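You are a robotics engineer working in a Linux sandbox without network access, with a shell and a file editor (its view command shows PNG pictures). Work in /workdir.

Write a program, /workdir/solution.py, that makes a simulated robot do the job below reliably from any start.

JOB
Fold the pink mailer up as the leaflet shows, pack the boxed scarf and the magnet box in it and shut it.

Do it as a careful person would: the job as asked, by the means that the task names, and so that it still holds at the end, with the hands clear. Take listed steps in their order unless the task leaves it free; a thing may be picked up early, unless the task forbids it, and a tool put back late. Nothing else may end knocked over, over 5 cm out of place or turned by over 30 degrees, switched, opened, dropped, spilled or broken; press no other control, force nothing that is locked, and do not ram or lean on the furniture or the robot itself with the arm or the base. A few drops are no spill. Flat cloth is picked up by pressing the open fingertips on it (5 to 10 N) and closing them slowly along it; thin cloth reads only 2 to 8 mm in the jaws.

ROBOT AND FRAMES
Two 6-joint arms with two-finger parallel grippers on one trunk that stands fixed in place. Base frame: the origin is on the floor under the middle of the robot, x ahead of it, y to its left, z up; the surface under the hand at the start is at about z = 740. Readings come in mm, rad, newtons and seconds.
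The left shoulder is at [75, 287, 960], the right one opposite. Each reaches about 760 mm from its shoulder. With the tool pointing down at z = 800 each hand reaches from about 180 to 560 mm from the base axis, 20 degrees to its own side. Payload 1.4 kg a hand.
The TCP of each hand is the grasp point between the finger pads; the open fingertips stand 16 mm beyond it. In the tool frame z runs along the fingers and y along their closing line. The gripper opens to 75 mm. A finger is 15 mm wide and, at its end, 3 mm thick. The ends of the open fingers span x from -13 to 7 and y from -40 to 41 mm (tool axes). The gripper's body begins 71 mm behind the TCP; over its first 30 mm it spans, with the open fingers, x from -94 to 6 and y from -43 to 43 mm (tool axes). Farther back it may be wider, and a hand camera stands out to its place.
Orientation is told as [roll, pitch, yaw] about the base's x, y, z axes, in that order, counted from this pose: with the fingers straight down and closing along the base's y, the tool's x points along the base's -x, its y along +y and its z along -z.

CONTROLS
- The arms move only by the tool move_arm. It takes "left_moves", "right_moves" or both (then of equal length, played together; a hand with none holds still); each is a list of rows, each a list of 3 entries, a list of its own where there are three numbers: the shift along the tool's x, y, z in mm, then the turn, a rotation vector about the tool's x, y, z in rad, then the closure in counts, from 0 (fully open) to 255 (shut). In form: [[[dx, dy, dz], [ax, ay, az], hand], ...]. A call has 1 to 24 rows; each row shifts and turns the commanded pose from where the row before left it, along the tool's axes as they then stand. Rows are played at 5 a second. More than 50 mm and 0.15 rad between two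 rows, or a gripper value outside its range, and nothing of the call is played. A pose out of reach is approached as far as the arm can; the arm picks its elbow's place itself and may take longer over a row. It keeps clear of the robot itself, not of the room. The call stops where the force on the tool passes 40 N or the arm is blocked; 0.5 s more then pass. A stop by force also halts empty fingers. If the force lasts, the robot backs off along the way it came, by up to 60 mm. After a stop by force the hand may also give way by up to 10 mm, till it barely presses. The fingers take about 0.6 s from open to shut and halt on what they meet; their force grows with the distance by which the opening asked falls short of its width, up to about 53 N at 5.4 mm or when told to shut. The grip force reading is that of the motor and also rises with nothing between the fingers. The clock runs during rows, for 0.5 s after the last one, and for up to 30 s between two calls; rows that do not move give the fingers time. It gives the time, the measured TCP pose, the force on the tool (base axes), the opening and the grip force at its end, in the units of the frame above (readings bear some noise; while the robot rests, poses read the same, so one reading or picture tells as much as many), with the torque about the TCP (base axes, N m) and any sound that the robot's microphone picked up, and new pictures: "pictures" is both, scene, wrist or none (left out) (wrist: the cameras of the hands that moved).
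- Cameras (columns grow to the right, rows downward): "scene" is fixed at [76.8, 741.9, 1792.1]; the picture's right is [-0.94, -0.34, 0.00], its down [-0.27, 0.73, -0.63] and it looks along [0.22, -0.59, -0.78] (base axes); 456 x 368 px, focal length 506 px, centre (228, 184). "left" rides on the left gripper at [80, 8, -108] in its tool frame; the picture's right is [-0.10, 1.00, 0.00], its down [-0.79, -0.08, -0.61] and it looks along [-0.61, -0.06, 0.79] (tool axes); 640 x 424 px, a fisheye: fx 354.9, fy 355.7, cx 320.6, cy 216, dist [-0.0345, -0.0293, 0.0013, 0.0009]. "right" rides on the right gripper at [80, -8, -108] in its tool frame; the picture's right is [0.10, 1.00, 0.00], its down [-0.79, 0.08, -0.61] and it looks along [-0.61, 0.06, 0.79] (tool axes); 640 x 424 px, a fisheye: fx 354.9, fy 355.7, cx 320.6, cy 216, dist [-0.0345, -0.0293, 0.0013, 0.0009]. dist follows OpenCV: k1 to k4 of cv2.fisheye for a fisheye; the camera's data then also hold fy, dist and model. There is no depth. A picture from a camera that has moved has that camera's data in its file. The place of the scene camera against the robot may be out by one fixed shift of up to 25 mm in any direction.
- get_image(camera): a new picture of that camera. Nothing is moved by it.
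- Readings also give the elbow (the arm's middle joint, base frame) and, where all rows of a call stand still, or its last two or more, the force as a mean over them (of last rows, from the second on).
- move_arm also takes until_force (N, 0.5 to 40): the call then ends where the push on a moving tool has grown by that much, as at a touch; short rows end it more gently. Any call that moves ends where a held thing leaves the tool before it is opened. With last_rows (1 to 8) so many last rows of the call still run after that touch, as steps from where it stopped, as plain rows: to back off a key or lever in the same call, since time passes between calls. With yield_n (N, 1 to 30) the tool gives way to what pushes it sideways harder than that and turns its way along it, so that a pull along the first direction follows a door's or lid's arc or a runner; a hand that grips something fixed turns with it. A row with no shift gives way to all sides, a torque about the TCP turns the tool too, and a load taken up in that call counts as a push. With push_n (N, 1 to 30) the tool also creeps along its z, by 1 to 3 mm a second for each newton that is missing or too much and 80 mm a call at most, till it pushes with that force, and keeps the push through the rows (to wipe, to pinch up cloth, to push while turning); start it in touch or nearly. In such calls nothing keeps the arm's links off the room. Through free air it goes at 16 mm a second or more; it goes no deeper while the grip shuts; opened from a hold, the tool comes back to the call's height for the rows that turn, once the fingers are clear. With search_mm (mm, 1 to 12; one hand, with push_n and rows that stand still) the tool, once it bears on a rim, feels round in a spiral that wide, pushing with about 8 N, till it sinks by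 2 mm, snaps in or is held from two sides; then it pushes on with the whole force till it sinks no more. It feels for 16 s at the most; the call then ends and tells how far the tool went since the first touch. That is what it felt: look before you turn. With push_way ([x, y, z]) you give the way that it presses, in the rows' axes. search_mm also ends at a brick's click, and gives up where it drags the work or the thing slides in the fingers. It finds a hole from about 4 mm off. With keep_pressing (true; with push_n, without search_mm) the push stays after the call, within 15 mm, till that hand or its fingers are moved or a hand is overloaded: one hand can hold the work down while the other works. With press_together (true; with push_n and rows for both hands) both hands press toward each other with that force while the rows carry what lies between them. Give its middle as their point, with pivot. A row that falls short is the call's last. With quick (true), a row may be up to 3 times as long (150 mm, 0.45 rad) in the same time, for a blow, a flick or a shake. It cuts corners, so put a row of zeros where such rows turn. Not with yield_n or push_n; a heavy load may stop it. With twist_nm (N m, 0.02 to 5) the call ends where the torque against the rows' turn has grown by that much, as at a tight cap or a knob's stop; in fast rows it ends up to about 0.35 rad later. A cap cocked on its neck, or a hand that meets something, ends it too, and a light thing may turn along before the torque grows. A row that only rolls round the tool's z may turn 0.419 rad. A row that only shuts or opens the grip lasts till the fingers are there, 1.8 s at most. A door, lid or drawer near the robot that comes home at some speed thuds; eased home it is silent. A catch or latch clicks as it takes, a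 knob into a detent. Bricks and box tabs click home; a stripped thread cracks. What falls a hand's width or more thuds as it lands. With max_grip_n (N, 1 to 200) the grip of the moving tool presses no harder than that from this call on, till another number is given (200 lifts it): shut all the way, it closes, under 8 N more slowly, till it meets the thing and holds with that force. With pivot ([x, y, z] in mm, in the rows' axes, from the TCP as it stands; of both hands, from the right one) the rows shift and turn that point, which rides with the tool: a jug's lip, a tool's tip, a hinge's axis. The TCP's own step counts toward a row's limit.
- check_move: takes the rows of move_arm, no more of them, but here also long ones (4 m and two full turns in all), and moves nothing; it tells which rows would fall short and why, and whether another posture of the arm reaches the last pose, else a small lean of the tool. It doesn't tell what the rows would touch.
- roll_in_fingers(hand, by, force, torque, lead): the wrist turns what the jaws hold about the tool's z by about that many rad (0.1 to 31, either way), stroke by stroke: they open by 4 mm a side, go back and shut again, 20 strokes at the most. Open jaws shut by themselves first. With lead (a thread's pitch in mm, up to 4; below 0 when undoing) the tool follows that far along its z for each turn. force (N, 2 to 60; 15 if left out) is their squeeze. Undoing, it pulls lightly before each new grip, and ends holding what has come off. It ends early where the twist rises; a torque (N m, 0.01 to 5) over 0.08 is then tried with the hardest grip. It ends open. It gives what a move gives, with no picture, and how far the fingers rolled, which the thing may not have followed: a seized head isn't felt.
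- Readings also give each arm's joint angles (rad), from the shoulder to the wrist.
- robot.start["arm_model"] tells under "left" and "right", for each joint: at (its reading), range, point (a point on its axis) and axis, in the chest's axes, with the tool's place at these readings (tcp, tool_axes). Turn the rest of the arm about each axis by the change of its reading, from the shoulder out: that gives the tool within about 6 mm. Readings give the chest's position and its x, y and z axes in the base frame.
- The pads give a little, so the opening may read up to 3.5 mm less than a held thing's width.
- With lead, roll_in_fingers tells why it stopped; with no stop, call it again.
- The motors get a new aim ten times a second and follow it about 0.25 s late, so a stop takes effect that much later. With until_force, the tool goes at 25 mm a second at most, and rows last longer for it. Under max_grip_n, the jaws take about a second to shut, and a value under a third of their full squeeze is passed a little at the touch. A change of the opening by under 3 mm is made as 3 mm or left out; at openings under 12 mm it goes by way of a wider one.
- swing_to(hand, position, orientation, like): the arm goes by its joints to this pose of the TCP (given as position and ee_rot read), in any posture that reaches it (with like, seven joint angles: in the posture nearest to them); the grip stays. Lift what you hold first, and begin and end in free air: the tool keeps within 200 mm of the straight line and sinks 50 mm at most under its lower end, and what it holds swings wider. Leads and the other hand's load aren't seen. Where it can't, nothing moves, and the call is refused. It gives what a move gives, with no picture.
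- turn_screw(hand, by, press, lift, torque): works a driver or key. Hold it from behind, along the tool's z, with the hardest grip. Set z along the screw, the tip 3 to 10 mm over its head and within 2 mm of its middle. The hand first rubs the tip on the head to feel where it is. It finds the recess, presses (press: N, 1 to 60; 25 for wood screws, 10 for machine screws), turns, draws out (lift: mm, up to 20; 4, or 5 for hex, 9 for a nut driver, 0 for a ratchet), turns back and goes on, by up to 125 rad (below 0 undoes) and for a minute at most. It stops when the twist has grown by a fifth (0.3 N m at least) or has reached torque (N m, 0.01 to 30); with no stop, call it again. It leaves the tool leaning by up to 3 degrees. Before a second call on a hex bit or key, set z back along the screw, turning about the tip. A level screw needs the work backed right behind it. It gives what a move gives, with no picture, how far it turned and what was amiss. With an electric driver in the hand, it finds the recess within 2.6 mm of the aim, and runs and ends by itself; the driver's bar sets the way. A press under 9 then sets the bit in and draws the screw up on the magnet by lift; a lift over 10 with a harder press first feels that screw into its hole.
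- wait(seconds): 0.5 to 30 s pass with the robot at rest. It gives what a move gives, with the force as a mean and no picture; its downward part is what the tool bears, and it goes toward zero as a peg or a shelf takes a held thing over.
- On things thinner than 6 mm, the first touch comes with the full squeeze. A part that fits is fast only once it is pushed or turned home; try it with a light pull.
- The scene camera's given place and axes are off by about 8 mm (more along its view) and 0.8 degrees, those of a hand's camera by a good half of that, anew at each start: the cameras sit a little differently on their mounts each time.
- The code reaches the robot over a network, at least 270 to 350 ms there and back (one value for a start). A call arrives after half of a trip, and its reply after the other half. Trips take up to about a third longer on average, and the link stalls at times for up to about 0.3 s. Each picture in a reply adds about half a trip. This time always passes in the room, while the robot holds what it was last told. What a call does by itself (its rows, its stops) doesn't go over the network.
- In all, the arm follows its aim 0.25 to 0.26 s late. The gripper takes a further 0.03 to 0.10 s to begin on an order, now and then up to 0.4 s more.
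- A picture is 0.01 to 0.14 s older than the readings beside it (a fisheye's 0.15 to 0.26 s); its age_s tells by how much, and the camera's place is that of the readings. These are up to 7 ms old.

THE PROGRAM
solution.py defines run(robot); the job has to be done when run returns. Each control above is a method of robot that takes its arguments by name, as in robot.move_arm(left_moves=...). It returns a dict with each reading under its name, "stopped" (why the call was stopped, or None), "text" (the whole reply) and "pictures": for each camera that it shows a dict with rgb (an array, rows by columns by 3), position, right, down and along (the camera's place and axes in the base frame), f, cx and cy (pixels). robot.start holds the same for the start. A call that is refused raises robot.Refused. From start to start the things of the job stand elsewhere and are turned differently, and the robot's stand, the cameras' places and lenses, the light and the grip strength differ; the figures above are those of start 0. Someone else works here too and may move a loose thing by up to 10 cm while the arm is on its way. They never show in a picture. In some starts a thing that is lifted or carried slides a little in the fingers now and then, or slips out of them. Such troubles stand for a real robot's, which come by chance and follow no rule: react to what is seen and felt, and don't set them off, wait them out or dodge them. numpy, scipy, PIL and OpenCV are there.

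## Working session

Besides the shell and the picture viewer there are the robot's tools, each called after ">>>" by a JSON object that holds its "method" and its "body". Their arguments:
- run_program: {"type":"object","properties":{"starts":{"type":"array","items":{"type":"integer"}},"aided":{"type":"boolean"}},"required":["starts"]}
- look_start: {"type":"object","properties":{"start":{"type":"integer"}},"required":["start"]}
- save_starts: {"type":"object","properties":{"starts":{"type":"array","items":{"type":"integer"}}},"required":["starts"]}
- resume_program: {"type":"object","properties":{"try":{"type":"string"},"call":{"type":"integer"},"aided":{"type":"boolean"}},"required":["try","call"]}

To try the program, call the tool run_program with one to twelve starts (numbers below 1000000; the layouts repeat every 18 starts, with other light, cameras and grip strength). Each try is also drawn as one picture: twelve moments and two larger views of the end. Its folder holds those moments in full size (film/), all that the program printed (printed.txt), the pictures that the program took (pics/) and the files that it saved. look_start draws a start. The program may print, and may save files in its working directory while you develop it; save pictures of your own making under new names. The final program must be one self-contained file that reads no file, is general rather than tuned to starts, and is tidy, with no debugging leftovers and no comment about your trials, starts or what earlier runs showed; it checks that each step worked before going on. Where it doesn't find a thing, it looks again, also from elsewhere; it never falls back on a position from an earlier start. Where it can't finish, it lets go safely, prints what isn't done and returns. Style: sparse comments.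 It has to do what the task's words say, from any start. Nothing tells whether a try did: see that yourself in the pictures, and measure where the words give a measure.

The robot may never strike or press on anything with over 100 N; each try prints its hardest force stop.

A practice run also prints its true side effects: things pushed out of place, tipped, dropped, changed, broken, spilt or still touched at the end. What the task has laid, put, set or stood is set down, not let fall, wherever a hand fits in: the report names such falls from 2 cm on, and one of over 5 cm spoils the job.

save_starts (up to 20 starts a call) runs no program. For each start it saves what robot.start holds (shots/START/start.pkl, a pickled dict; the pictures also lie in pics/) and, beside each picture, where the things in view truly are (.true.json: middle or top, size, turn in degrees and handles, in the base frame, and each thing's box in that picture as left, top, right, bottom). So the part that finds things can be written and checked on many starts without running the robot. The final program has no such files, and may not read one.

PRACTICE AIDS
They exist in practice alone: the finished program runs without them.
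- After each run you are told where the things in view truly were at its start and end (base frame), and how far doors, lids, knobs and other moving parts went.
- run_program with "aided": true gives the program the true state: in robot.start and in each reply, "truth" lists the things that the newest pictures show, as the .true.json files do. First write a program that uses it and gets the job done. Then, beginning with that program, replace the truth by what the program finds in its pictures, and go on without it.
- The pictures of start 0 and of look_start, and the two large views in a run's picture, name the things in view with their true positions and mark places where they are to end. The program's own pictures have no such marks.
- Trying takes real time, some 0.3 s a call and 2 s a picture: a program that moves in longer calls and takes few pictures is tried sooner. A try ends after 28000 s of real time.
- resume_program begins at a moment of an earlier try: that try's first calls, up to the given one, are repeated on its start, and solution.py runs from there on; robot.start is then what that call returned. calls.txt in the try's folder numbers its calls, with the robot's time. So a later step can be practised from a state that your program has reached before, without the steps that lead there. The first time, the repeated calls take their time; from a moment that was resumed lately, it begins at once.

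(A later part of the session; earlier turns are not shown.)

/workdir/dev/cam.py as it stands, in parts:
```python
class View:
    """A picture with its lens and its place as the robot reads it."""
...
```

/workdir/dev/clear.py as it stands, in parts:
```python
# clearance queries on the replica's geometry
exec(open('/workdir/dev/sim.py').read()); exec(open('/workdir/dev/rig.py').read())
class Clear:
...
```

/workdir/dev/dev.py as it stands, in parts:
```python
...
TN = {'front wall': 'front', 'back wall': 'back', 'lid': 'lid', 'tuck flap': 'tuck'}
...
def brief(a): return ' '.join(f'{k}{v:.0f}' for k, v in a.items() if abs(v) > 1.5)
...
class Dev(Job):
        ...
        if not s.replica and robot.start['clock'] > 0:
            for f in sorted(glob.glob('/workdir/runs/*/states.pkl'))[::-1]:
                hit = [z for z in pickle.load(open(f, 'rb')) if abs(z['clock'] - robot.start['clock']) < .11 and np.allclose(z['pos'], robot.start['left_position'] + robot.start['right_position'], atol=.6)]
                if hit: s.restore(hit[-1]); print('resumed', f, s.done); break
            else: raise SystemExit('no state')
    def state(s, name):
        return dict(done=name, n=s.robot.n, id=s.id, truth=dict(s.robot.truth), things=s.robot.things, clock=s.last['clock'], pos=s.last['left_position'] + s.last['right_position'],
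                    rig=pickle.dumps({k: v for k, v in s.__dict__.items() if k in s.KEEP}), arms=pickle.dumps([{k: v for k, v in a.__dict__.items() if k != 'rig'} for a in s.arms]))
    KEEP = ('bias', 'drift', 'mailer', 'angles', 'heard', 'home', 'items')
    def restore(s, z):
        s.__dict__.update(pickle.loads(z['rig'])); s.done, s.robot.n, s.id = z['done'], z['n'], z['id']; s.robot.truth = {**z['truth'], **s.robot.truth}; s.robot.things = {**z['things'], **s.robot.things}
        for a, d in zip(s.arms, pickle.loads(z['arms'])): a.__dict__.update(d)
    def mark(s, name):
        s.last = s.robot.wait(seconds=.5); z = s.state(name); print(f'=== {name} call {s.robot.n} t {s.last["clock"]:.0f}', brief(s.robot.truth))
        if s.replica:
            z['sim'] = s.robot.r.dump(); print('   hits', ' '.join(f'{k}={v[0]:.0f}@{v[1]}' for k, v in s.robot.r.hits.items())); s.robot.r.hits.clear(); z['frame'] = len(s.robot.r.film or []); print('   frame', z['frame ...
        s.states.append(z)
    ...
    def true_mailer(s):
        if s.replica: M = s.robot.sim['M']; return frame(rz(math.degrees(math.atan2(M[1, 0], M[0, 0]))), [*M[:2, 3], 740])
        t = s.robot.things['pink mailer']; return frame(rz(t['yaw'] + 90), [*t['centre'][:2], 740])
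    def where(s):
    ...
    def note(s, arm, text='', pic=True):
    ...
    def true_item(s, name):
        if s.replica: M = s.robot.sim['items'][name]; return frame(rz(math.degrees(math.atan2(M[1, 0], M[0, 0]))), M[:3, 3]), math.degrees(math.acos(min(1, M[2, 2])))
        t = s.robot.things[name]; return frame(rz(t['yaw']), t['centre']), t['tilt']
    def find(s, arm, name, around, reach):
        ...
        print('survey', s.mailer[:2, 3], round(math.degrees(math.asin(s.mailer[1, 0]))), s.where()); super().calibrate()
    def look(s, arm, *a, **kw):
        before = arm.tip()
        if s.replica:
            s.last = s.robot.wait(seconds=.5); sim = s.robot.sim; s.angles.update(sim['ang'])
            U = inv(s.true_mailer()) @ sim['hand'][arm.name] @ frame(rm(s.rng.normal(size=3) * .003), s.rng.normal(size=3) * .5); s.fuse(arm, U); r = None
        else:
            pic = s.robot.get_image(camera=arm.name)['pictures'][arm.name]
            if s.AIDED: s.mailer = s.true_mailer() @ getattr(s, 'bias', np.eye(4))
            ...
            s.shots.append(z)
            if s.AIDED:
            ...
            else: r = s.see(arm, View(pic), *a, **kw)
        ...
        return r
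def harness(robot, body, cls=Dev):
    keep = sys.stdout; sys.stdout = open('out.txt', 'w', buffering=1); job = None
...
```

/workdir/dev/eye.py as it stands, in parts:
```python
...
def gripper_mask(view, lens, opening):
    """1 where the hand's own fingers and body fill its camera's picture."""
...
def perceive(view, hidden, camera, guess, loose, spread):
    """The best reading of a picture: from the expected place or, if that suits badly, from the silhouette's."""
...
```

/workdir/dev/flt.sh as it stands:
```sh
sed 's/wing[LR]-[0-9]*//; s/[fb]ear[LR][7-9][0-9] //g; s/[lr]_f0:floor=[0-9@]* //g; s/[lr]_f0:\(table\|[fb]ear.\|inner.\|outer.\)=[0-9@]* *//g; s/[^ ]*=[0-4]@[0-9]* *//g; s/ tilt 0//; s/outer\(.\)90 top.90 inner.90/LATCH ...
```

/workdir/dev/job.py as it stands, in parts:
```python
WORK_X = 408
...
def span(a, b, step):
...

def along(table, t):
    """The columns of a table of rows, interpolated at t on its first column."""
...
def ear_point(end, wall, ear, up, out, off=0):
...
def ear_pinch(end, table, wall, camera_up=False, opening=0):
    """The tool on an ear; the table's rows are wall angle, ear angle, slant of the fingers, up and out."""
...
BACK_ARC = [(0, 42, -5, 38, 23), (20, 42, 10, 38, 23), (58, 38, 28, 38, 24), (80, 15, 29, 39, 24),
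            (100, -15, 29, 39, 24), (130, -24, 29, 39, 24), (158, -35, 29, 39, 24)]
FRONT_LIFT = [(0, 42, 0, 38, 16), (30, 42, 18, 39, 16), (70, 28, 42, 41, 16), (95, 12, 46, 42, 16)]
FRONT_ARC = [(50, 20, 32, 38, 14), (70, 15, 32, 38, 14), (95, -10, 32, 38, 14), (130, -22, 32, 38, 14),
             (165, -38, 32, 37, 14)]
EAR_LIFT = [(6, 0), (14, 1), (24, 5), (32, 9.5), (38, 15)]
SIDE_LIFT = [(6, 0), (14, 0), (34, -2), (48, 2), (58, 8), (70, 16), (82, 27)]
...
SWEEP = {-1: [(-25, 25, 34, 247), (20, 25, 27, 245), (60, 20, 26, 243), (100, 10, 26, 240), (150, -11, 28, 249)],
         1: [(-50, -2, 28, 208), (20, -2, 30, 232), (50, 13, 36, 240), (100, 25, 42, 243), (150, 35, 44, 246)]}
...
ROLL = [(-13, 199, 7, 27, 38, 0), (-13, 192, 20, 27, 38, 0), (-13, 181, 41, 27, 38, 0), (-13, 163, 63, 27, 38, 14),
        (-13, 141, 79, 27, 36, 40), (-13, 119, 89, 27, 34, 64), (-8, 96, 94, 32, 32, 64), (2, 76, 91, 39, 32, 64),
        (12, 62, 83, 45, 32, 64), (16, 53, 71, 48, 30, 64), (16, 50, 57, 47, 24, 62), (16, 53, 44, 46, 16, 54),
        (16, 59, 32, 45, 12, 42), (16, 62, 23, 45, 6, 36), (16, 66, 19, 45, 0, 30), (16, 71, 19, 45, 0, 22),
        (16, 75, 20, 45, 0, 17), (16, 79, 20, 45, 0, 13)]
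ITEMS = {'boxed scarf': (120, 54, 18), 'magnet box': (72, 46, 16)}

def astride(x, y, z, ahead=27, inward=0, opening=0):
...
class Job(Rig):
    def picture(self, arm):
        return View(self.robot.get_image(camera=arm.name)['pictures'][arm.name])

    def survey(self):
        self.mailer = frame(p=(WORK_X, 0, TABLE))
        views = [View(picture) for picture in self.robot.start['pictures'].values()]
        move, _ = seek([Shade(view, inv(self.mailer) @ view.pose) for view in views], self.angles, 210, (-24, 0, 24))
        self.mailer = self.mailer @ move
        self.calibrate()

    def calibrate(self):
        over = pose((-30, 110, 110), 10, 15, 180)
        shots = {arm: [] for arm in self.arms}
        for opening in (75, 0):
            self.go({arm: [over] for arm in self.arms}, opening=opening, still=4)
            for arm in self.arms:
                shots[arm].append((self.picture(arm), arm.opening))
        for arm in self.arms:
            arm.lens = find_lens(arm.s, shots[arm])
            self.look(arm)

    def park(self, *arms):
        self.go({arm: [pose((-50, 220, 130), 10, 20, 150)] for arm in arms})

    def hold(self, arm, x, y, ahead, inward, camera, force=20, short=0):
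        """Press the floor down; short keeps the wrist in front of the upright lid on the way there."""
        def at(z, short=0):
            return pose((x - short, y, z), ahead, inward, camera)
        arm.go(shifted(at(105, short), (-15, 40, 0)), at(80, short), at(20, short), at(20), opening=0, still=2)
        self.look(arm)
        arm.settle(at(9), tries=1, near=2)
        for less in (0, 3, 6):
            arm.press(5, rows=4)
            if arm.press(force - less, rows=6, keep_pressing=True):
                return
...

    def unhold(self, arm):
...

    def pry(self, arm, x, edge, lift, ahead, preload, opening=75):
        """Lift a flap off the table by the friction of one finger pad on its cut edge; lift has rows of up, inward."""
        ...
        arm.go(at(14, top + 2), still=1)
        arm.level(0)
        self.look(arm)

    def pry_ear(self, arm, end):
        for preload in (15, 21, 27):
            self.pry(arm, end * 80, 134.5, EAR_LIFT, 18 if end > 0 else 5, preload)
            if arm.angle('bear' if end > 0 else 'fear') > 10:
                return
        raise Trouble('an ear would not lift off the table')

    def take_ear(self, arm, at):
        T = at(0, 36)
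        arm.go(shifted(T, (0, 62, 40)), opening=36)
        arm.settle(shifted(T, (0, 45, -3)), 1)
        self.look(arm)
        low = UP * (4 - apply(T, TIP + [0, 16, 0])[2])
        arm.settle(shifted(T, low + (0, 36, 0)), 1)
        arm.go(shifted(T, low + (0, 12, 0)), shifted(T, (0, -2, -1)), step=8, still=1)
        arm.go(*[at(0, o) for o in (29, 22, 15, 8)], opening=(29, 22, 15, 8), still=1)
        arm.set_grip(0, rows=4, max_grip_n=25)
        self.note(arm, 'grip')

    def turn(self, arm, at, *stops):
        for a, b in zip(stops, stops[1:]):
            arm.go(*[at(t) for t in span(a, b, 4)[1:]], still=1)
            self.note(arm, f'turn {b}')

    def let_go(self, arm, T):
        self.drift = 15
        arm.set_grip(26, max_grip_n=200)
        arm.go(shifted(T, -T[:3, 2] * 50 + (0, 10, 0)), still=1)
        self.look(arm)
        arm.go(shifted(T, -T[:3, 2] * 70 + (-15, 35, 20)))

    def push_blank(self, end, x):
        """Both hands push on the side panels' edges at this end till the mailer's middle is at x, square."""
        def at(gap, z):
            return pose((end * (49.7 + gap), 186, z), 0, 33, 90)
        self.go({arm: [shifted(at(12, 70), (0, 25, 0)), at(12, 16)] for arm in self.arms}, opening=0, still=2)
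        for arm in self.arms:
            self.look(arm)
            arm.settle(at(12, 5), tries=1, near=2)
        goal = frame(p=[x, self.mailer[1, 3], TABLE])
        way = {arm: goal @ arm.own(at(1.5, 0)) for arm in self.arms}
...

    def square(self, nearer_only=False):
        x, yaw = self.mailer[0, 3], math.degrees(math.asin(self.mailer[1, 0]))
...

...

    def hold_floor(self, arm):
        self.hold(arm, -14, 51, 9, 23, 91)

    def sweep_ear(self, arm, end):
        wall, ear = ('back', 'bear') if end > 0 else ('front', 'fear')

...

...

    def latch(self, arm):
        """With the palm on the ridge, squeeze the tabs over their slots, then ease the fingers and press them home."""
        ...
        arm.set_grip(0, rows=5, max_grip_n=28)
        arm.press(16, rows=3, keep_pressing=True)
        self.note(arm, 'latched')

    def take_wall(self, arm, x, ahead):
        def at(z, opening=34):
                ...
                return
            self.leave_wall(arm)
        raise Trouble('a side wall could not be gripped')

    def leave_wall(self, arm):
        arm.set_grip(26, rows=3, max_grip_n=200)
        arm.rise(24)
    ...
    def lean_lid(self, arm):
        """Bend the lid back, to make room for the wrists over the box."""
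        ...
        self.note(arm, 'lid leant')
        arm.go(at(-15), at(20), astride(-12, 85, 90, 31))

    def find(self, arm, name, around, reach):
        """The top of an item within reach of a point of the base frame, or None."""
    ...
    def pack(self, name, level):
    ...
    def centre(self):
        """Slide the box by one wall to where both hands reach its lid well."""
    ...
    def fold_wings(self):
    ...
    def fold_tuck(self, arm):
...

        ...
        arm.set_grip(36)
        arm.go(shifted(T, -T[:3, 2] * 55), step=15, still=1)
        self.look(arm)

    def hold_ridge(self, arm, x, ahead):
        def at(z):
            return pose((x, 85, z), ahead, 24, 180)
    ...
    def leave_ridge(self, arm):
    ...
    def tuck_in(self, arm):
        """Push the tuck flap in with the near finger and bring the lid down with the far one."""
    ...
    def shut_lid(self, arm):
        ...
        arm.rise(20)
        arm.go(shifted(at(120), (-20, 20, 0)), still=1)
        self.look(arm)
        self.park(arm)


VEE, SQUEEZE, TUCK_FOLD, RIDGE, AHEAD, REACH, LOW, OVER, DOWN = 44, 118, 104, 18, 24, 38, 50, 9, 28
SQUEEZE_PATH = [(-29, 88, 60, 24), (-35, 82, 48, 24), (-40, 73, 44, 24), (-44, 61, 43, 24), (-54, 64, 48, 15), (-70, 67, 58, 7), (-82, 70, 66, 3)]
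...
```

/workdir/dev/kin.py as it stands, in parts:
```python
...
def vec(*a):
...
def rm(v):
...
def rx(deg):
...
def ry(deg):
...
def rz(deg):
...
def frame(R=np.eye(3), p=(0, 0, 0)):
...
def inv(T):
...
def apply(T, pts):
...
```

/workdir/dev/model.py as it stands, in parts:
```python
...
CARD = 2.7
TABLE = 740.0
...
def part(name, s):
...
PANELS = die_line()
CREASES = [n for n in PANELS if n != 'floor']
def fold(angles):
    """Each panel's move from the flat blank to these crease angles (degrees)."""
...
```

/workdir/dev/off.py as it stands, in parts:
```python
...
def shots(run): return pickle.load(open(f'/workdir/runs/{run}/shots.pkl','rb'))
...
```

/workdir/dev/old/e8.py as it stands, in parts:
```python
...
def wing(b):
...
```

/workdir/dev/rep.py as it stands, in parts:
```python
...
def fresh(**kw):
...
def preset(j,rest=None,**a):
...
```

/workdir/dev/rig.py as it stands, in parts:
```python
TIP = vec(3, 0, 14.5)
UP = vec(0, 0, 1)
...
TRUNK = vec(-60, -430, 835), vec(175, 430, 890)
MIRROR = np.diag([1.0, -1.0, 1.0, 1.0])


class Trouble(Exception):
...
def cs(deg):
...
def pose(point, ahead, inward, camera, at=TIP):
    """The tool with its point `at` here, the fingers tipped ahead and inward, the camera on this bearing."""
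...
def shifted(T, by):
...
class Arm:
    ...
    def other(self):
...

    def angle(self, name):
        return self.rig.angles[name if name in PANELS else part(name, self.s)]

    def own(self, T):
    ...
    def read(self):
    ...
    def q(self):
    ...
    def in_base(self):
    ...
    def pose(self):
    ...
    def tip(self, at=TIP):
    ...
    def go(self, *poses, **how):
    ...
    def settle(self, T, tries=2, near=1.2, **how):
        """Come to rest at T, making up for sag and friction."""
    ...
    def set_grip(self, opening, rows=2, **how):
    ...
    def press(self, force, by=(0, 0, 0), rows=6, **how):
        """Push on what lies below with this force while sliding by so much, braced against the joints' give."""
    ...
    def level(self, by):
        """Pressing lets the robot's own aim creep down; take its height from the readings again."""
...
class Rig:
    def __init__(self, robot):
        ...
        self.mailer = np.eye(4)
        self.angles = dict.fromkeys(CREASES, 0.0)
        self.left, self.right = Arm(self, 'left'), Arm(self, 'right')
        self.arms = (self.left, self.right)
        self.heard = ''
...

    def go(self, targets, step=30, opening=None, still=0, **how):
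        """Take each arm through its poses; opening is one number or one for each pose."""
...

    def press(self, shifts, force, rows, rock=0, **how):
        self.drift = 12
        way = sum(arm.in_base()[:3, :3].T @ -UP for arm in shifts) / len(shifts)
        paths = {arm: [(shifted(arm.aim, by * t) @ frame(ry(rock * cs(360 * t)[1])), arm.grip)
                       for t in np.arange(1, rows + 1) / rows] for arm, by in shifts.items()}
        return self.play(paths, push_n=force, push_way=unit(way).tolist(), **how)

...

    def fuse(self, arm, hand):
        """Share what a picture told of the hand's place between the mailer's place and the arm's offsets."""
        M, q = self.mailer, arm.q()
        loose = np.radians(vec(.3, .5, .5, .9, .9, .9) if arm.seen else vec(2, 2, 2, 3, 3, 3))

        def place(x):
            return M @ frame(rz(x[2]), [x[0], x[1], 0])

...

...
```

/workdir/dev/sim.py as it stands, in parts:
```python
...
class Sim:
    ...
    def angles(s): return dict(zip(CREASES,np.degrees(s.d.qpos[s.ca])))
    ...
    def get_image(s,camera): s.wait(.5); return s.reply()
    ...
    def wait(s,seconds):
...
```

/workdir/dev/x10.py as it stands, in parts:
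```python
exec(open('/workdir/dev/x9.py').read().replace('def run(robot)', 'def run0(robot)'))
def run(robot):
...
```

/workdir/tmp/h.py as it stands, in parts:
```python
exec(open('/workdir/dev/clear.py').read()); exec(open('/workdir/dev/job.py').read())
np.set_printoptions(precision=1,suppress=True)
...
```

```bash
cd /workdir && cp dev/job.py tmp/job_036.py && cp dev/rig.py tmp/rig_036.py && python - <<'E'
p='dev/rig.py'; s=open(p).read()
s=s.replace('''    def angle(self, name):
        return self.rig.angles[name if name in PANELS else part(name, self.s)]
''','''    def crease(self, name):
        return name if name in PANELS else part(name, self.s)

    def angle(self, name):
        return self.rig.angles[self.crease(name)]

    def expect(self, **creases):
        """Note where a move should have left these creases: an angle and its spread for each."""
        for name, (angle, spread) in creases.items():
            self.rig.angles[self.crease(name)], self.rig.spread[self.crease(name)] = angle, spread
''')
s=s.replace('''        self.angles = dict.fromkeys(CREASES, 0.0)
''','''        self.angles = dict.fromkeys(CREASES, 0.0)
        self.spread = dict.fromkeys(CREASES, 1.0)
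''')
s=s.replace('''    def press(self, shifts, force, rows, rock=0, **how):''','''    def press(self, shifts, force, rows, **how):''')
s=s.replace('''        paths = {arm: [(shifted(arm.aim, by * t) @ frame(ry(rock * cs(360 * t)[1])), arm.grip)
                       for t in np.arange(1, rows + 1) / rows] for arm, by in shifts.items()}
''','''        paths = {arm: [(shifted(arm.aim, by * (k + 1) / rows), arm.grip) for k in range(rows)]
                 for arm, by in shifts.items()}
''')
s=s.replace('''        M, q = self.mailer, arm.q()
''','''        M, q = self.mailer, arm.q()
        if arm.seen:
            self.drift = max(self.drift, np.linalg.norm((M @ hand - arm.in_base())[:2, 3]) - 6)
''')
s=s.replace('''MIRROR = np.diag([1.0, -1.0, 1.0, 1.0])
''','''MIRROR = np.diag([1.0, -1.0, 1.0, 1.0])
WANDER = np.array([dict(front=2, back=2, tuck=3, fear=2.5, bear=2.5, wing=4).get(c.rstrip('LR'), 1) for c in CREASES])
''')
s=s.replace('''    def fuse(self, arm, hand):''','''    def picture(self, arm):
        return View(self.robot.get_image(camera=arm.name)['pictures'][arm.name])

    def look(self, arm, *mishaps):
        """Bring the mailer's place and folds up to date; mishaps are other angles that the creases may stand at."""
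        view, spread = self.picture(arm), vec(*self.spread.values())
        spread = np.minimum(np.hypot(spread, WANDER), np.maximum(spread, 4 * WANDER))
        camera, hidden = inv(self.mailer) @ arm.in_base() @ arm.lens, gripper_mask(view, arm.lens, arm.opening)
        guesses = [{**self.angles, **{arm.crease(c): angle for c, angle in m.items()}} for m in ({}, *mishaps)]
        fit = max((perceive(view, hidden, camera, vec(*guess.values()), max(self.drift, 5 if arm.seen else 15), spread)
                   for guess in guesses), key=lambda fit: fit['score'])
        found = fit['hits'].sum() > max(25, .45 * fit['shown'].sum())
        if found:
            self.fuse(arm, fit['camera'] @ inv(arm.lens))
            self.angles, spread = dict(zip(CREASES, fit['angles'])), np.minimum(spread, 2 * fit['doubt'])
        self.spread, self.fit = dict(zip(CREASES, spread)), fit
        return found

    def fuse(self, arm, hand):''')
open(p,'w').write(s)

p='dev/job.py'; s=open(p).read()
def cut(a,b,new):
    global s
    i=s.index(a); j=s.index(b,i); s=s[:i]+new+s[j:]
s=s.replace("ITEMS = {","WALL, EAR = {-1: 'front', 1: 'back'}, {-1: 'fear', 1: 'bear'}\nITEMS = {")
cut("    def picture(self, arm):","    def survey(","")
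cut("    def park(self","    def hold(self",'''    def park(self, *arms):
        self.go({arm: [pose((-50, 220, 130), 10, 20, 150)] for arm in arms})

    def inspect(self, arm, *mishaps):
        """Look at the whole mailer from above one side; failing that, from elsewhere and for any fold."""
        for point, camera in (((0, 190, 120), 170), ((-40, 210, 170), 160), ((-70, 150, 190), 185)):
            arm.go(pose(point, 5, 30, camera), still=1)
            if self.look(arm, *mishaps):
                return
            self.spread, self.drift = {c: max(spread, 20) for c, spread in self.spread.items()}, 40
        raise Trouble('the mailer is not to be seen')

''')
s=s.replace('''    def pry(self, arm, x, edge, lift, ahead, preload, opening=75):''','''    def pry(self, arm, x, edge, lift, ahead, preload, opening, **expected):''')
s=s.replace('''        arm.level(0)
        self.look(arm)

    def pry_ear''','''        arm.level(0)
        arm.expect(**expected)
        self.look(arm)

    def pry_ear''')
cut("    def pry_ear(","    def push_blank(",'''    def pry_ear(self, arm, end):
        for preload in (15, 21, 27, 21):
            if arm.angle(EAR[end]) > 10:
                return
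            self.pry(arm, end * 80, 134.5, EAR_LIFT, 18 if end > 0 else 5, preload, 75, **{EAR[end]: (12, 9)})
        if arm.angle(EAR[end]) < 10:
            raise Trouble('an ear would not lift off the table')

    def scoop_ear(self, arm, end, at):
        """Pinch an ear of a wall that lies flat, one finger sliding in under it."""
        self.pry_ear(arm, end)
        T = at(0, 36)
        arm.go(shifted(T, (0, 62, 40)), opening=36)
        arm.settle(shifted(T, (0, 45, -3)), 1)
        self.look(arm)
        low = UP * (4 - apply(T, TIP + [0, 16, 0])[2])
        arm.settle(shifted(T, low + (0, 36, 0)), 1)
        arm.go(shifted(T, low + (0, 12, 0)), shifted(T, (0, -2, -1)), step=8, still=1)
        arm.go(*[at(0, o) for o in (29, 22, 15, 8)], opening=(29, 22, 15, 8), still=1)
        arm.set_grip(0, rows=4, max_grip_n=25)
        self.note(arm, 'grip')

    def pinch_ear(self, arm, T):
        arm.go(shifted(T, -T[:3, 2] * 70), opening=34)
        arm.settle(shifted(T, -T[:3, 2] * 45), 1)
        self.look(arm)
        arm.go(T, step=10, still=1)
        arm.set_grip(0, rows=4, max_grip_n=200)
        self.note(arm, 'grip')

    def turn(self, arm, at, *stops):
        """Carry the pinched ear round through these wall angles; False as soon as the fingers are empty."""
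        for a, b in zip(stops, stops[1:]):
            if arm.opening > 1:
                arm.go(*[at(t) for t in span(a, b, 4)[1:]], still=1)
                self.note(arm, f'turn {b}', False)
        return arm.opening > 1

    def let_go(self, arm, end, wall, ear):
        """wall, ear: the angles that they should spring back to."""
        held, T, self.drift = arm.opening > 1, arm.pose(), 15
        arm.set_grip(26, max_grip_n=200)
        arm.go(shifted(T, -T[:3, 2] * 50 + (0, 10, 5)), still=1)
        arm.expect(**{WALL[end]: (wall, 10) if held else (40, 25), EAR[end]: (ear, 10 if held else 20)})
        self.look(arm)
        arm.go(shifted(T, -T[:3, 2] * 70 + (-15, 35, 20)))

''')
cut("    def square(self","    def hold_floor(",'''    def square(self, slack=12, nearer_only=False):
        x, yaw = self.mailer[0, 3], math.degrees(math.asin(self.mailer[1, 0]))
        ahead = 186 * abs(cs(yaw)[1])
        if x > WORK_X + slack or abs(yaw) > slack / 2.4:
            self.push_blank(1, min(WORK_X, x - ahead))
        if self.mailer[0, 3] < WORK_X - slack and not nearer_only:
            self.push_blank(-1, WORK_X)

    def back_wall(self, arm):
        """Fold the wall far past upright and keep it there a while, so that it stays up."""
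        def at(wall, opening=0):
            tilt, yaw = along([(60, 0, 0), (80, 2, 0), (105, 2, 0), (125, 0, 4), (155, 0, 12)], wall)
            return frame(rz(yaw) @ rx(tilt), UP * 1.5 * tilt) @ ear_pinch(1, BACK_ARC, wall, False, opening)
        for _ in range(4):
            self.park(arm)
            self.hold(arm.other, -8, 42, 18, 20, 90)
            start = self.angles['back'] if self.angles['back'] > 20 else 0
            if start:
                self.pinch_ear(arm, at(start))
            else:
                self.scoop_ear(arm, 1, at)
            if self.turn(arm, at, start, max(start, 40), max(start, 65)):
                arm.set_grip(0, max_grip_n=200)
            held = self.turn(arm, at, max(start, 65), 92)
            self.unhold(arm.other)
            if held:
                self.mailer = frame(p=[WORK_X, self.mailer[1, 3], TABLE])
                arm.go(at(100), step=10)
            if self.turn(arm, at, 100, 140, 162):
                self.robot.wait(seconds=10)
            self.turn(arm, at, 162, 97)
            arm.expect(wing=(-10, 12), tuck=(5, 12), front=(2, 5))
            arm.other.expect(bear=(-15, 10))
            self.let_go(arm, 1, 89, -10)
            self.park(*self.arms)
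            self.square()
            if self.angles['back'] > 68:
                return
        raise Trouble('the back wall would not stay up')

    def front_wall(self, arm):
        """Lift the wall with one grip on its ear, then fold it far past upright with another."""
        def lifting(wall, opening=0):
            return ear_pinch(-1, FRONT_LIFT, wall, True, opening)

        def over(wall):
            return ear_pinch(-1, FRONT_ARC, wall)
        self.hold(arm.other, 14, 52, 5, 25, 76, short=58)
        for _ in range(6):
            if self.angles['front'] < 22:
                self.scoop_ear(arm, -1, lifting)
                self.turn(arm, lifting, 0, 60, 96, 65)
                self.let_go(arm, -1, 40, 15)
            else:
                start = max(self.angles['front'], 50)
                arm.go(pose((-90, 170, 110), 10, 35, 150))
                self.pinch_ear(arm, over(start))
                if self.turn(arm, over, start, 120, 157):
                    self.robot.wait(seconds=10)
                self.turn(arm, over, 157, 97)
                arm.other.expect(fear=(-20, 10))
                self.let_go(arm, -1, 89, -10)
            if self.angles['front'] > 72:
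                self.park(arm)
                self.unhold(arm.other)
                return self.square(slack=24)
        raise Trouble('the front wall would not stay up')

''')
cut("    def sweep_ear(","    def latch(",'''    def sweep_ear(self, arm, end, last):
        def at(angle):
            lean = along([(0, self.angles[WALL[end]]), (40, 86), (100, 86), (160, 78)], angle)[0]
            return pose(ear_point(end, lean, angle, 19, 32, 4.5), *along(SWEEP[end], angle))
        first = min(arm.angle(EAR[end]), 20) - 30
        wide = shifted(at(first), (end * 8, 42, 8))
        arm.go(pose((end * 25, 190, 110), 5, 28, 240), shifted(wide, (0, 20, 55)), wide, opening=0, still=2)
        self.look(arm)
        arm.settle(shifted(at(first), (end * 6, 26, 0)), tries=1, near=3)
        arm.go(*[at(t) for t in span(first, last, 10)], step=12, still=1)
        if last > 150:
            arm.settle(at(last), near=2.5)
            self.robot.wait(seconds=4)
        self.note(arm, 'swept')
        arm.go(*[at(a) for a in span(last, 60, 14)[1:]])
        arm.go(shifted(at(60), (0, 45, 30)), shifted(at(60), (-10 * end, 65, 75)))
        arm.expect(**{EAR[end]: (55, 28), WALL[end]: (80, 7)})

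    def nudge(self, arm, end):
        """Push a wall upright from outside, the back one by the lid's wing."""
        def at(angle):
            if end < 0:
                return pose(ear_point(-1, angle, 0, 42, -12, 4.5), 22, 25, 245)
            F = fold({**self.angles, 'back': angle, 'wingL': arm.angle('wing')})
            return pose(apply(F['wingL'], [176, 113, -3]), -3, 42, 95)
        first = self.angles['back'] - 10 if end > 0 else self.angles['front'] - 22
        arm.go(pose((0, 200, 140), 5, 30, 170), shifted(at(first), (0, 55, 35)), at(first), opening=0, still=1)
        arm.go(*[at(a) for a in span(first, 97, 6)], step=10, still=1)
        self.note(arm, 'nudged', False)
        arm.go(*[at(a) for a in span(97, 68, 6)], shifted(at(68), (0, 55, 35)), step=15)
        arm.expect(**{WALL[end]: (87, 6)})

    def fold_ears(self, arm, upright=0, square=85):
        """Get one side's ears in at right angles, and the front and back walls at least this upright."""
        swept = []
        for tries in range(12):
            self.inspect(arm)
            ears = [end for end in EAR if arm.angle(EAR[end]) < square - swept.count(end)]
            walls = [end for end in ears[:1] or WALL if self.angles[WALL[end]] < (76 if ears else upright) - tries / 2]
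            if walls:
                self.nudge(arm, walls[0])
            elif ears:
                lightly = arm.angle(EAR[ears[0]]) > 60 and ears[0] not in swept
                self.sweep_ear(arm, ears[0], 135 if lightly else 160)
                swept.append(ears[0])
            else:
                return
        raise Trouble('the ears would not stay folded in')

    def lift_side(self, arm):
        for preload in (21, 25, 21, 29, 25, 0):
            if 2 * arm.angle('outer') + arm.angle('top') + arm.angle('inner') > 6:
                return
            if preload:
                self.pry(arm, -6, 214.7, SIDE_LIFT, 22, preload, 56, outer=(0, 2), top=(9, 7), inner=(0, 2))
        raise Trouble('a side would not lift off the table')

    def roll_side(self, arm):
        """One finger raises the side and rolls it over the ears while the other comes to back the outer wall."""
        def roll(rows, step=10):
            arm.go(*[astride(*row) for row in rows], opening=[row[-1] for row in rows], step=step, still=1)
            self.note(arm, 'roll', False)
        for square in (85, 89, 91):
            self.fold_ears(arm, 84, square)
            self.lift_side(arm)
            arm.go(astride(-13, 238, 60, 27, 25), astride(-13, 232, 16, 27, 38), opening=0, still=2)
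            self.look(arm)
            arm.settle(astride(-13, 224, 7, 27, 38), 1)
            roll(ROLL[:4])
            arm.expect(outer=(36, 9), top=(25, 9), inner=(4, 4))
            self.look(arm, dict(outer=14, top=55), dict(outer=0, top=10))
            if arm.angle('outer') > 24:
                roll(ROLL[4:15])
                roll(ROLL[15:], 2)
                return self.latch(arm)
            roll(ROLL[2::-1])
            arm.go(astride(-13, 232, 16, 27, 38), astride(-13, 238, 70, 27, 25))
            arm.expect(outer=(3, 6), top=(25, 14))
        raise Trouble('a side wall would not rise')

''')
s=s.replace('''        arm.press(16, rows=3, keep_pressing=True)
        self.note(arm, 'latched')
''','''        arm.press(16, rows=3, keep_pressing=True)
        arm.expect(outer=(90, 1), top=(90, 3), inner=(90, 3), fear=(90, 1), bear=(90, 1), front=(89, 2), back=(89, 2))
        self.note(arm, 'latched')
''')
s=s.replace('''        arm.go(at(-15), at(20), astride(-12, 85, 90, 31))
''','''        arm.go(at(-15), at(20), astride(-12, 85, 90, 31))
        arm.expect(lid=(-17, 9), back=(86, 3))
''')
s=s.replace('''        for arm in self.arms:
            self.look(arm)

    def crease_wings''','''        for arm in self.arms:
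            arm.expect(wing=(42, 16), lid=(3, 9), back=(87, 3))
        for arm in self.arms:
            self.look(arm)

    def crease_wings''')
s=s.replace('''        for arm in self.arms:
            self.look(arm)
        self.park(*self.arms)

    def fold_tuck''','''        for arm in self.arms:
            arm.expect(wing=(85, 22), lid=(4, 6))
        for arm in self.arms:
            self.look(arm)
        self.park(*self.arms)

    def fold_tuck''')
s=s.replace('''        arm.go(shifted(T, -T[:3, 2] * 55), step=15, still=1)
        self.look(arm)

    def hold_ridge''','''        arm.go(shifted(T, -T[:3, 2] * 55), step=15, still=1)
        arm.expect(tuck=(45, 18), lid=(3, 8))
        self.look(arm)

    def hold_ridge''')
s=s.replace('''        self.look(arm)
        self.park(arm)
        self.leave_ridge(arm.other)
''','''        arm.expect(lid=(86, 8), tuck=(90, 8), back=(89, 3), front=(85, 4))
        self.look(arm, dict(lid=65, tuck=75), dict(lid=42, tuck=64))
        self.inspect(arm)
        self.park(arm)
        self.leave_ridge(arm.other)
''')
s=s.replace('''        arm.go(shifted(at(120), (-20, 20, 0)), still=1)
        self.look(arm)
        self.park(arm)
''','''        arm.go(shifted(at(120), (-20, 20, 0)), still=1)
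        arm.expect(lid=(88, 6), tuck=(90, 8))
        self.look(arm, dict(lid=65, tuck=75), dict(lid=42, tuck=64))
        self.inspect(arm)
        self.park(arm)
''')
s=s.replace('''        self.leave_wall(arm)
        self.look(arm)
        self.park(arm)
''','''        self.leave_wall(arm)
        for arm in (arm, arm.other):
            self.inspect(arm)
            self.park(arm)
''')
open(p,'w').write(s)

p='dev/dev.py'; s=open(p).read()
s=s.replace("'heard', 'home', 'items')","'heard', 'spread', 'first')")
cut("    def look(s, arm","def harness(",'''    def picture(s, arm):
        r = s.robot.get_image(camera=arm.name); s.pic = r['pictures'][arm.name]
        s.fresh = {TN[t['name'][12:]]: t['now'] for t in r.get('truth', []) if 'now' in t}
        return View(s.pic)
    def look(s, arm, *mishaps):
        before = arm.tip(); text = ''
        if s.replica:
            s.last = s.robot.wait(seconds=.5); sim = s.robot.sim; s.angles.update(sim['ang']); found = True
            U = inv(s.true_mailer()) @ sim['hand'][arm.name] @ frame(rm(s.rng.normal(size=3) * .003), s.rng.normal(size=3) * .5); s.fuse(arm, U)
        else:
            z = dict(arm=arm.name, camera=inv(s.mailer) @ arm.in_base() @ arm.lens, lens=arm.lens, prior=dict(s.angles), spread=dict(s.spread), drift=s.drift, mishaps=mishaps, opening=arm.opening, by=[f.name for f in traceback.extract_stack()[-4:-1]], mailer=s.mailer, base=arm.in_base() @ arm.lens)
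            found = super().look(arm, *mishaps); r = s.fit
            z.update(n=s.robot.n, pic=s.pic, truth=dict(s.robot.truth), fresh=s.fresh, things=dict(s.robot.things), fit=r, found=found); s.shots.append(z)
            text = f"{r['hits'].sum():.0f}/{r['shown'].sum():.0f}" + ('' if found else ' NOTFOUND')
            bad = {k: v for k, v in s.fresh.items() if abs(v - s.angles[k]) > 5}
            if bad: text += ' WRONG ' + ' '.join(f'{k}{s.angles[k]:.0f}/{v:.0f}' for k, v in bad.items())
            if s.AIDED and s.fresh and s.done in s.LATE and (not found or any(abs(v - s.angles[k]) > 12 for k, v in bad.items())):
                s.angles.update(s.fresh); text += ' FALLBACK'
        print(f' {s.robot.n} {arm.name[0]} look', text, 'tip', arm.tip(), 'moved', arm.tip() - before, brief(s.robot.truth or s.angles), s.where(), '' if s.replica else f'est {s.mailer[:2, 3].round()} {math.degrees(math.asin(s.mailer[1, 0])):.0f}')
        return found
    LATE = ('s_pack', 's_centre', 's_wings', 's_crease', 's_tuck', 's_in')
''')
s=s.replace("brief(s.robot.truth))\n        if s.replica:","brief(s.robot.truth or s.angles))\n        if s.replica:")
s=s.replace("        t = s.robot.things[name]; return frame(rz(t['yaw']), t['centre']), t['tilt']","        t = s.robot.things.get(name, dict(yaw=0, centre=(0, 0, 0), tilt=0)); return frame(rz(t['yaw']), t['centre']), t['tilt']")
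s=s.replace("        t = s.robot.things['pink mailer']; return frame(","        if 'pink mailer' not in s.robot.things: return s.mailer\n        t = s.robot.things['pink mailer']; return frame(")
open(p,'w').write(s)
open('dev/x9.py','w').write('''
def s_survey(j): j.survey(); j.square(nearer_only=True); j.first = int(j.mailer[1, 3] > 5)
def s_back(j): j.back_wall(j.arms[j.first])
def s_front(j):
    j.front_wall(j.arms[j.first])
    if j.replica: preset(j, 83, front=88); preset(j, 84, back=74)
def s_ears1(j): w = j.arms[j.first]; j.hold_floor(w.other); j.fold_ears(w); j.park(w); j.unhold(w.other)
def s_ears2(j): w = j.arms[j.first].other; j.hold_floor(w.other); j.fold_ears(w, 84)
def s_side1(j): j.roll_side(j.arms[j.first].other)
def s_side2(j): w = j.arms[j.first]; j.unhold(w); j.roll_side(w)
def s_seat(j):
    w = j.arms[j.first]; j.lean_lid(w); j.leave_wall(w.other)
    for a in (w, w.other): j.inspect(a); j.park(a)
def s_pack(j): j.pack('boxed scarf', CARD); j.pack('magnet box', CARD + 18)
def s_centre(j): j.centre()
def s_wings(j): j.fold_wings()
def s_crease(j): j.crease_wings()
def s_tuck(j): j.fold_tuck(j.left)
def s_in(j): j.tuck_in(j.left)
def s_shut(j): j.shut_lid(j.left)
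STEPS = [s_survey, s_back, s_front, s_ears1, s_ears2, s_side1, s_side2, s_seat, s_pack, s_centre, s_wings, s_crease, s_tuck, s_in, s_shut]
def body(j, until=None):
    names = [f.__name__ for f in STEPS]
    for f in STEPS[names.index(j.done) + 1 if j.done else 0:]:
        f(j); j.mark(f.__name__)
        if f.__name__ == until: break
def run(robot): harness(robot, body)
''')
E
grep -n 'worker\|self.note(arm, .roll' dev/job.py; SHOW='===|hits|!|roll tip' timeout 570 python dev/var.py x9 - s_seat abcd | sed 's/ o [0-9.]* g [0-9.N]*[a-z]* F \[[^]]*\]//' | sh dev/flt.sh | cut -c1-220
```

```text
347:            self.note(arm, 'roll', False)
a === s_back call 46 t 71 front3 back75 bearL-8  bearR-25
a    hits l_f2:wingL=18@156
a    hits GAP fing-1_2-fing-1_2=29@307 
a === s_ears2 call 173 t 297 front91 back91 lid3  bearR90
a    hits r_f0:front=8@931 
a  190 f1090 r roll tip [-11.3 170.8  55.6] front90 back91 lid3  outerR24 topR25 innerR15 M [ 395. -144.] -2
a  192 f1112 r roll tip [20.5 69.  24.6] front89 back86 lid2  outerR88 topR101 innerR66 M [ 404. -131.] 1
a  193 f1116 r roll tip [19.6 69.  23.5] front89 back86 lid2  outerR88 topR102 innerR76 M [ 403. -132.] 1
a === s_side1 call 205 t 343 front89 back86 lid2  outerR88 topR90 innerR90
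a    hits r_f1:innerR=8@1126 GAP fing-1_2-fing1_2=31@1108 GAP fing-1_2-rail=22@1113 r_rail:topR=20@1126 r_f2:innerR=11@1160 GAP fing1_2-rail=23@1160 r_rai
a  226 f1269 l roll tip [-11.5 171.3  54.8] front89 back86 lid2 outerL16 topL19 innerL24  LATCHR M [ 408. -140.] -3 tilt 3
a  228 f1278 l roll tip [-10.1 197.7   8.4] front88 back86 lid2 outerL4 topL8 innerL12  LATCHR M [ 408. -140.] -3 tilt 3
a  256 f1480 l roll tip [-11.3 171.7  54.4] front87 back91 lid3 outerL17 topL19 innerL24  LATCHR M [ 409. -141.] -3 tilt 3
a  258 f1489 l roll tip [-10.2 197.7   8.4] front87 back91 lid3 outerL5 topL8 innerL12  LATCHR M [ 409. -141.] -3 tilt 3
a  274 f1583 l roll tip [-10.6 172.   53.9] front87 back86 lid2 outerL17 topL19 innerL24  LATCHR M [ 409. -142.] -3 tilt 3
a  276 f1592 l roll tip [ -9.  198.8   7.6] front86 back86 lid2 outerL4 topL8 innerL12  outerR90 topR91 innerR90 M [ 409. -142.] -3 tilt 3
a === TROUBLE a side wall would not rise ['roll_side'] front86 back86 lid2 outerL4 topL8 innerL12  outerR90 topR91 innerR90
a    hits r_rail:outerR=19@1188 r_rail:topR=10@1164 r_f2:innerR=11@1160 GAP fing1_2-rail=20@1163 
b === s_back call 81 t 114 back76 lid3 bearL-23 bearR-12 
b    hits r_f2:wingR=15@224 
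b    hits GAP fing1_2-fing1_2=31@444 
b === s_ears2 call 230 t 374 front91 back92 lid3 
b    hits l_w2:wingL=23@964 l_f1:bearL=5@1092 l_f0:front=8@1172 
b  248 f1334 l roll tip [-11.7 170.3  56.2] front91 back91 lid3 outerL24 topL28 innerL14  M [411.  24.] -0
b  250 f1356 l roll tip [24.1 57.5 32.1] front89 back88 lid3 outerL89 topL105 innerL68  M [425. -10.] -8
b  251 f1361 l roll tip [22.3 58.2 31.1] front89 back88 lid3 outerL89 topL104 innerL71  M [424.  -1.] -7
b === TROUBLE a side did not latch ['roll_side', 'latch'] front85 back88 lid4 outerL88 topL104 innerL71 
b    hits r_f2:innerL=11@1350 GAP fing-1_2-fing1_2=29@1353 GAP rail-fing1_2=14@1358 l_f2:outerL=5@1359 GAP rail-fing-1_2=14@1361 l_f2:f
c === s_back call 47 t 73 back79 bearL-13  bearR-31
c    hits l_f2:wingL=24@196
c    hits GAP fing-1_2-fing-1_2=28@318 r_rail:fearR=20@481
c === s_ears2 call 184 t 316 front91 back91  bearR93
c    hits r_f0:front=12@999 
c  201 f1158 r roll tip [-11.5 170.3  55.9] front90 back91  outerR24 topR25 innerR17 M [403. -95.] 6
c  203 f1180 r roll tip [19.  75.4 23.2] front90 back91  outerR88 topR104 innerR50 M [403. -95.] 6
c  204 f1184 r roll tip [19.  83.1 22.6] front90 back91  outerR90 topR105 innerR70 M [403. -95.] 6
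c === s_side1 call 216 t 362 front89 back91  LATCHR
c    hits r_f1:innerR=11@1194 GAP fing1_2-fing1_1=39@1172 GAP fing1_2-fing1_2=35@1173 GAP fing-1_2-fing1_2=24@1176 GAP fing-1_2-rail=15@1180 r_rail:topR=3
c  237 f1337 l roll tip [-14.3 172.5  53.1] front89 back91 outerL21 topL26 innerL17  outerR90 topR91 innerR90 M [403. -95.] 6
c  239 f1346 l roll tip [-11.5 199.8   6.3] front89 back91 outerL5 topL12 innerL7  outerR90 topR91 innerR90 M [403. -95.] 6 tilt 1
c  246 f1378 l roll tip [-14.2 172.4  53.2] front89 back91 outerL22 topL26 innerL17  outerR90 topR91 innerR90 M [403. -95.] 6 tilt 1
c  248 f1387 l roll tip [-11.4 199.8   6.3] front89 back91 outerL7 topL12 innerL7  outerR90 topR91 innerR90 M [403. -95.] 6 tilt 1
c  274 f1547 l roll tip [-12.3 172.2  54.1] front88 back88 outerL21 topL27 innerL17  outerR90 topR91 innerR90 M [403. -95.] 6
c  276 f1556 l roll tip [-10.4 199.3   6.7] front88 back88 outerL5 topL12 innerL7  outerR90 topR91 innerR90 M [403. -95.] 6 tilt 1
c === TROUBLE a side wall would not rise ['roll_side'] front88 back88 outerL5 topL12 innerL7  outerR90 topR91 innerR90
c    hits r_rail:topR=22@1545 GAP fing-1_2-rail=21@1229 GAP w2-w2=22@1233 GAP fing1_2-rail=25@1235 GAP fing-1_2-w2=3
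d === s_back call 47 t 73 front2 back77 bearL-30 bearR-12 
d    hits r_f2:wingR=16@156
d    hits GAP fing1_2-fing1_2=29@317 
d === s_ears2 call 178 t 302 front91 back91 
d    hits l_f0:front=7@946 
d  195 f1105 l roll tip [-10.6 169.9  56.3] front91 back91 outerL25 topL26 innerL15  M [399.  83.] -3
d  197 f1127 l roll tip [20.9 75.  23.7] front90 back91 outerL88 topL104 innerL50  M [400.  83.] -3
d  198 f1131 l roll tip [20.9 82.9 22.9] front90 back91 outerL90 topL104 innerL71  M [400.  83.] -3
d === s_side1 call 210 t 349 front90 back91 outerL89 topL90 innerL90 
d    hits l_f1:innerL=10@1141 GAP fing-1_2-fing1_2=25@1123 GAP rail-fing1_2=18@1126 l_f2:outerL=9@1141 l_rail:topL=36@1149 
d  231 f1284 r roll tip [-13.5 172.9  53.1] front89 back90 outerL90 topL91 innerL90 outerR21 topR21 innerR19  M [401.  84.] -2 tilt 1
d  233 f1293 r roll tip [-11.7 199.9   6.2] front89 back90 outerL90 topL91 innerL90 outerR7 topR9 innerR8  M [401.  84.] -2 tilt 1
d  240 f1325 r roll tip [-13.9 171.6  53.6] front89 back90 outerL90 topL91 innerL90 outerR22 topR20 innerR18  M [401.  84.] -2 tilt 1
d  242 f1334 r roll tip [-11.7 200.    6.2] front89 back90 outerL90 topL91 innerL90 outerR8 topR9 innerR8  M [401.  84.] -2 tilt 1
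d  259 f1431 r roll tip [-12.  171.8  54.4] front89 back87 outerL90 topL91 innerL90 outerR21 topR21 innerR19  M [401.  83.] -2 tilt 1
d  261 f1440 r roll tip [-10.6 198.8   7.2] front89 back87 outerL90 topL91 innerL90 outerR7 topR9 innerR8  M [402.  83.] -2 tilt 1
d === TROUBLE a side wall would not rise ['roll_side'] front89 back87 outerL90 topL91 innerL90 outerR7 topR9 innerR8 
d    hits l_rail:topL=24@1175 GAP rail-fing1_2=22@1176 GAP rail-fing-1_2=24@1181 GAP w2-fing1_2=36@1184 
```

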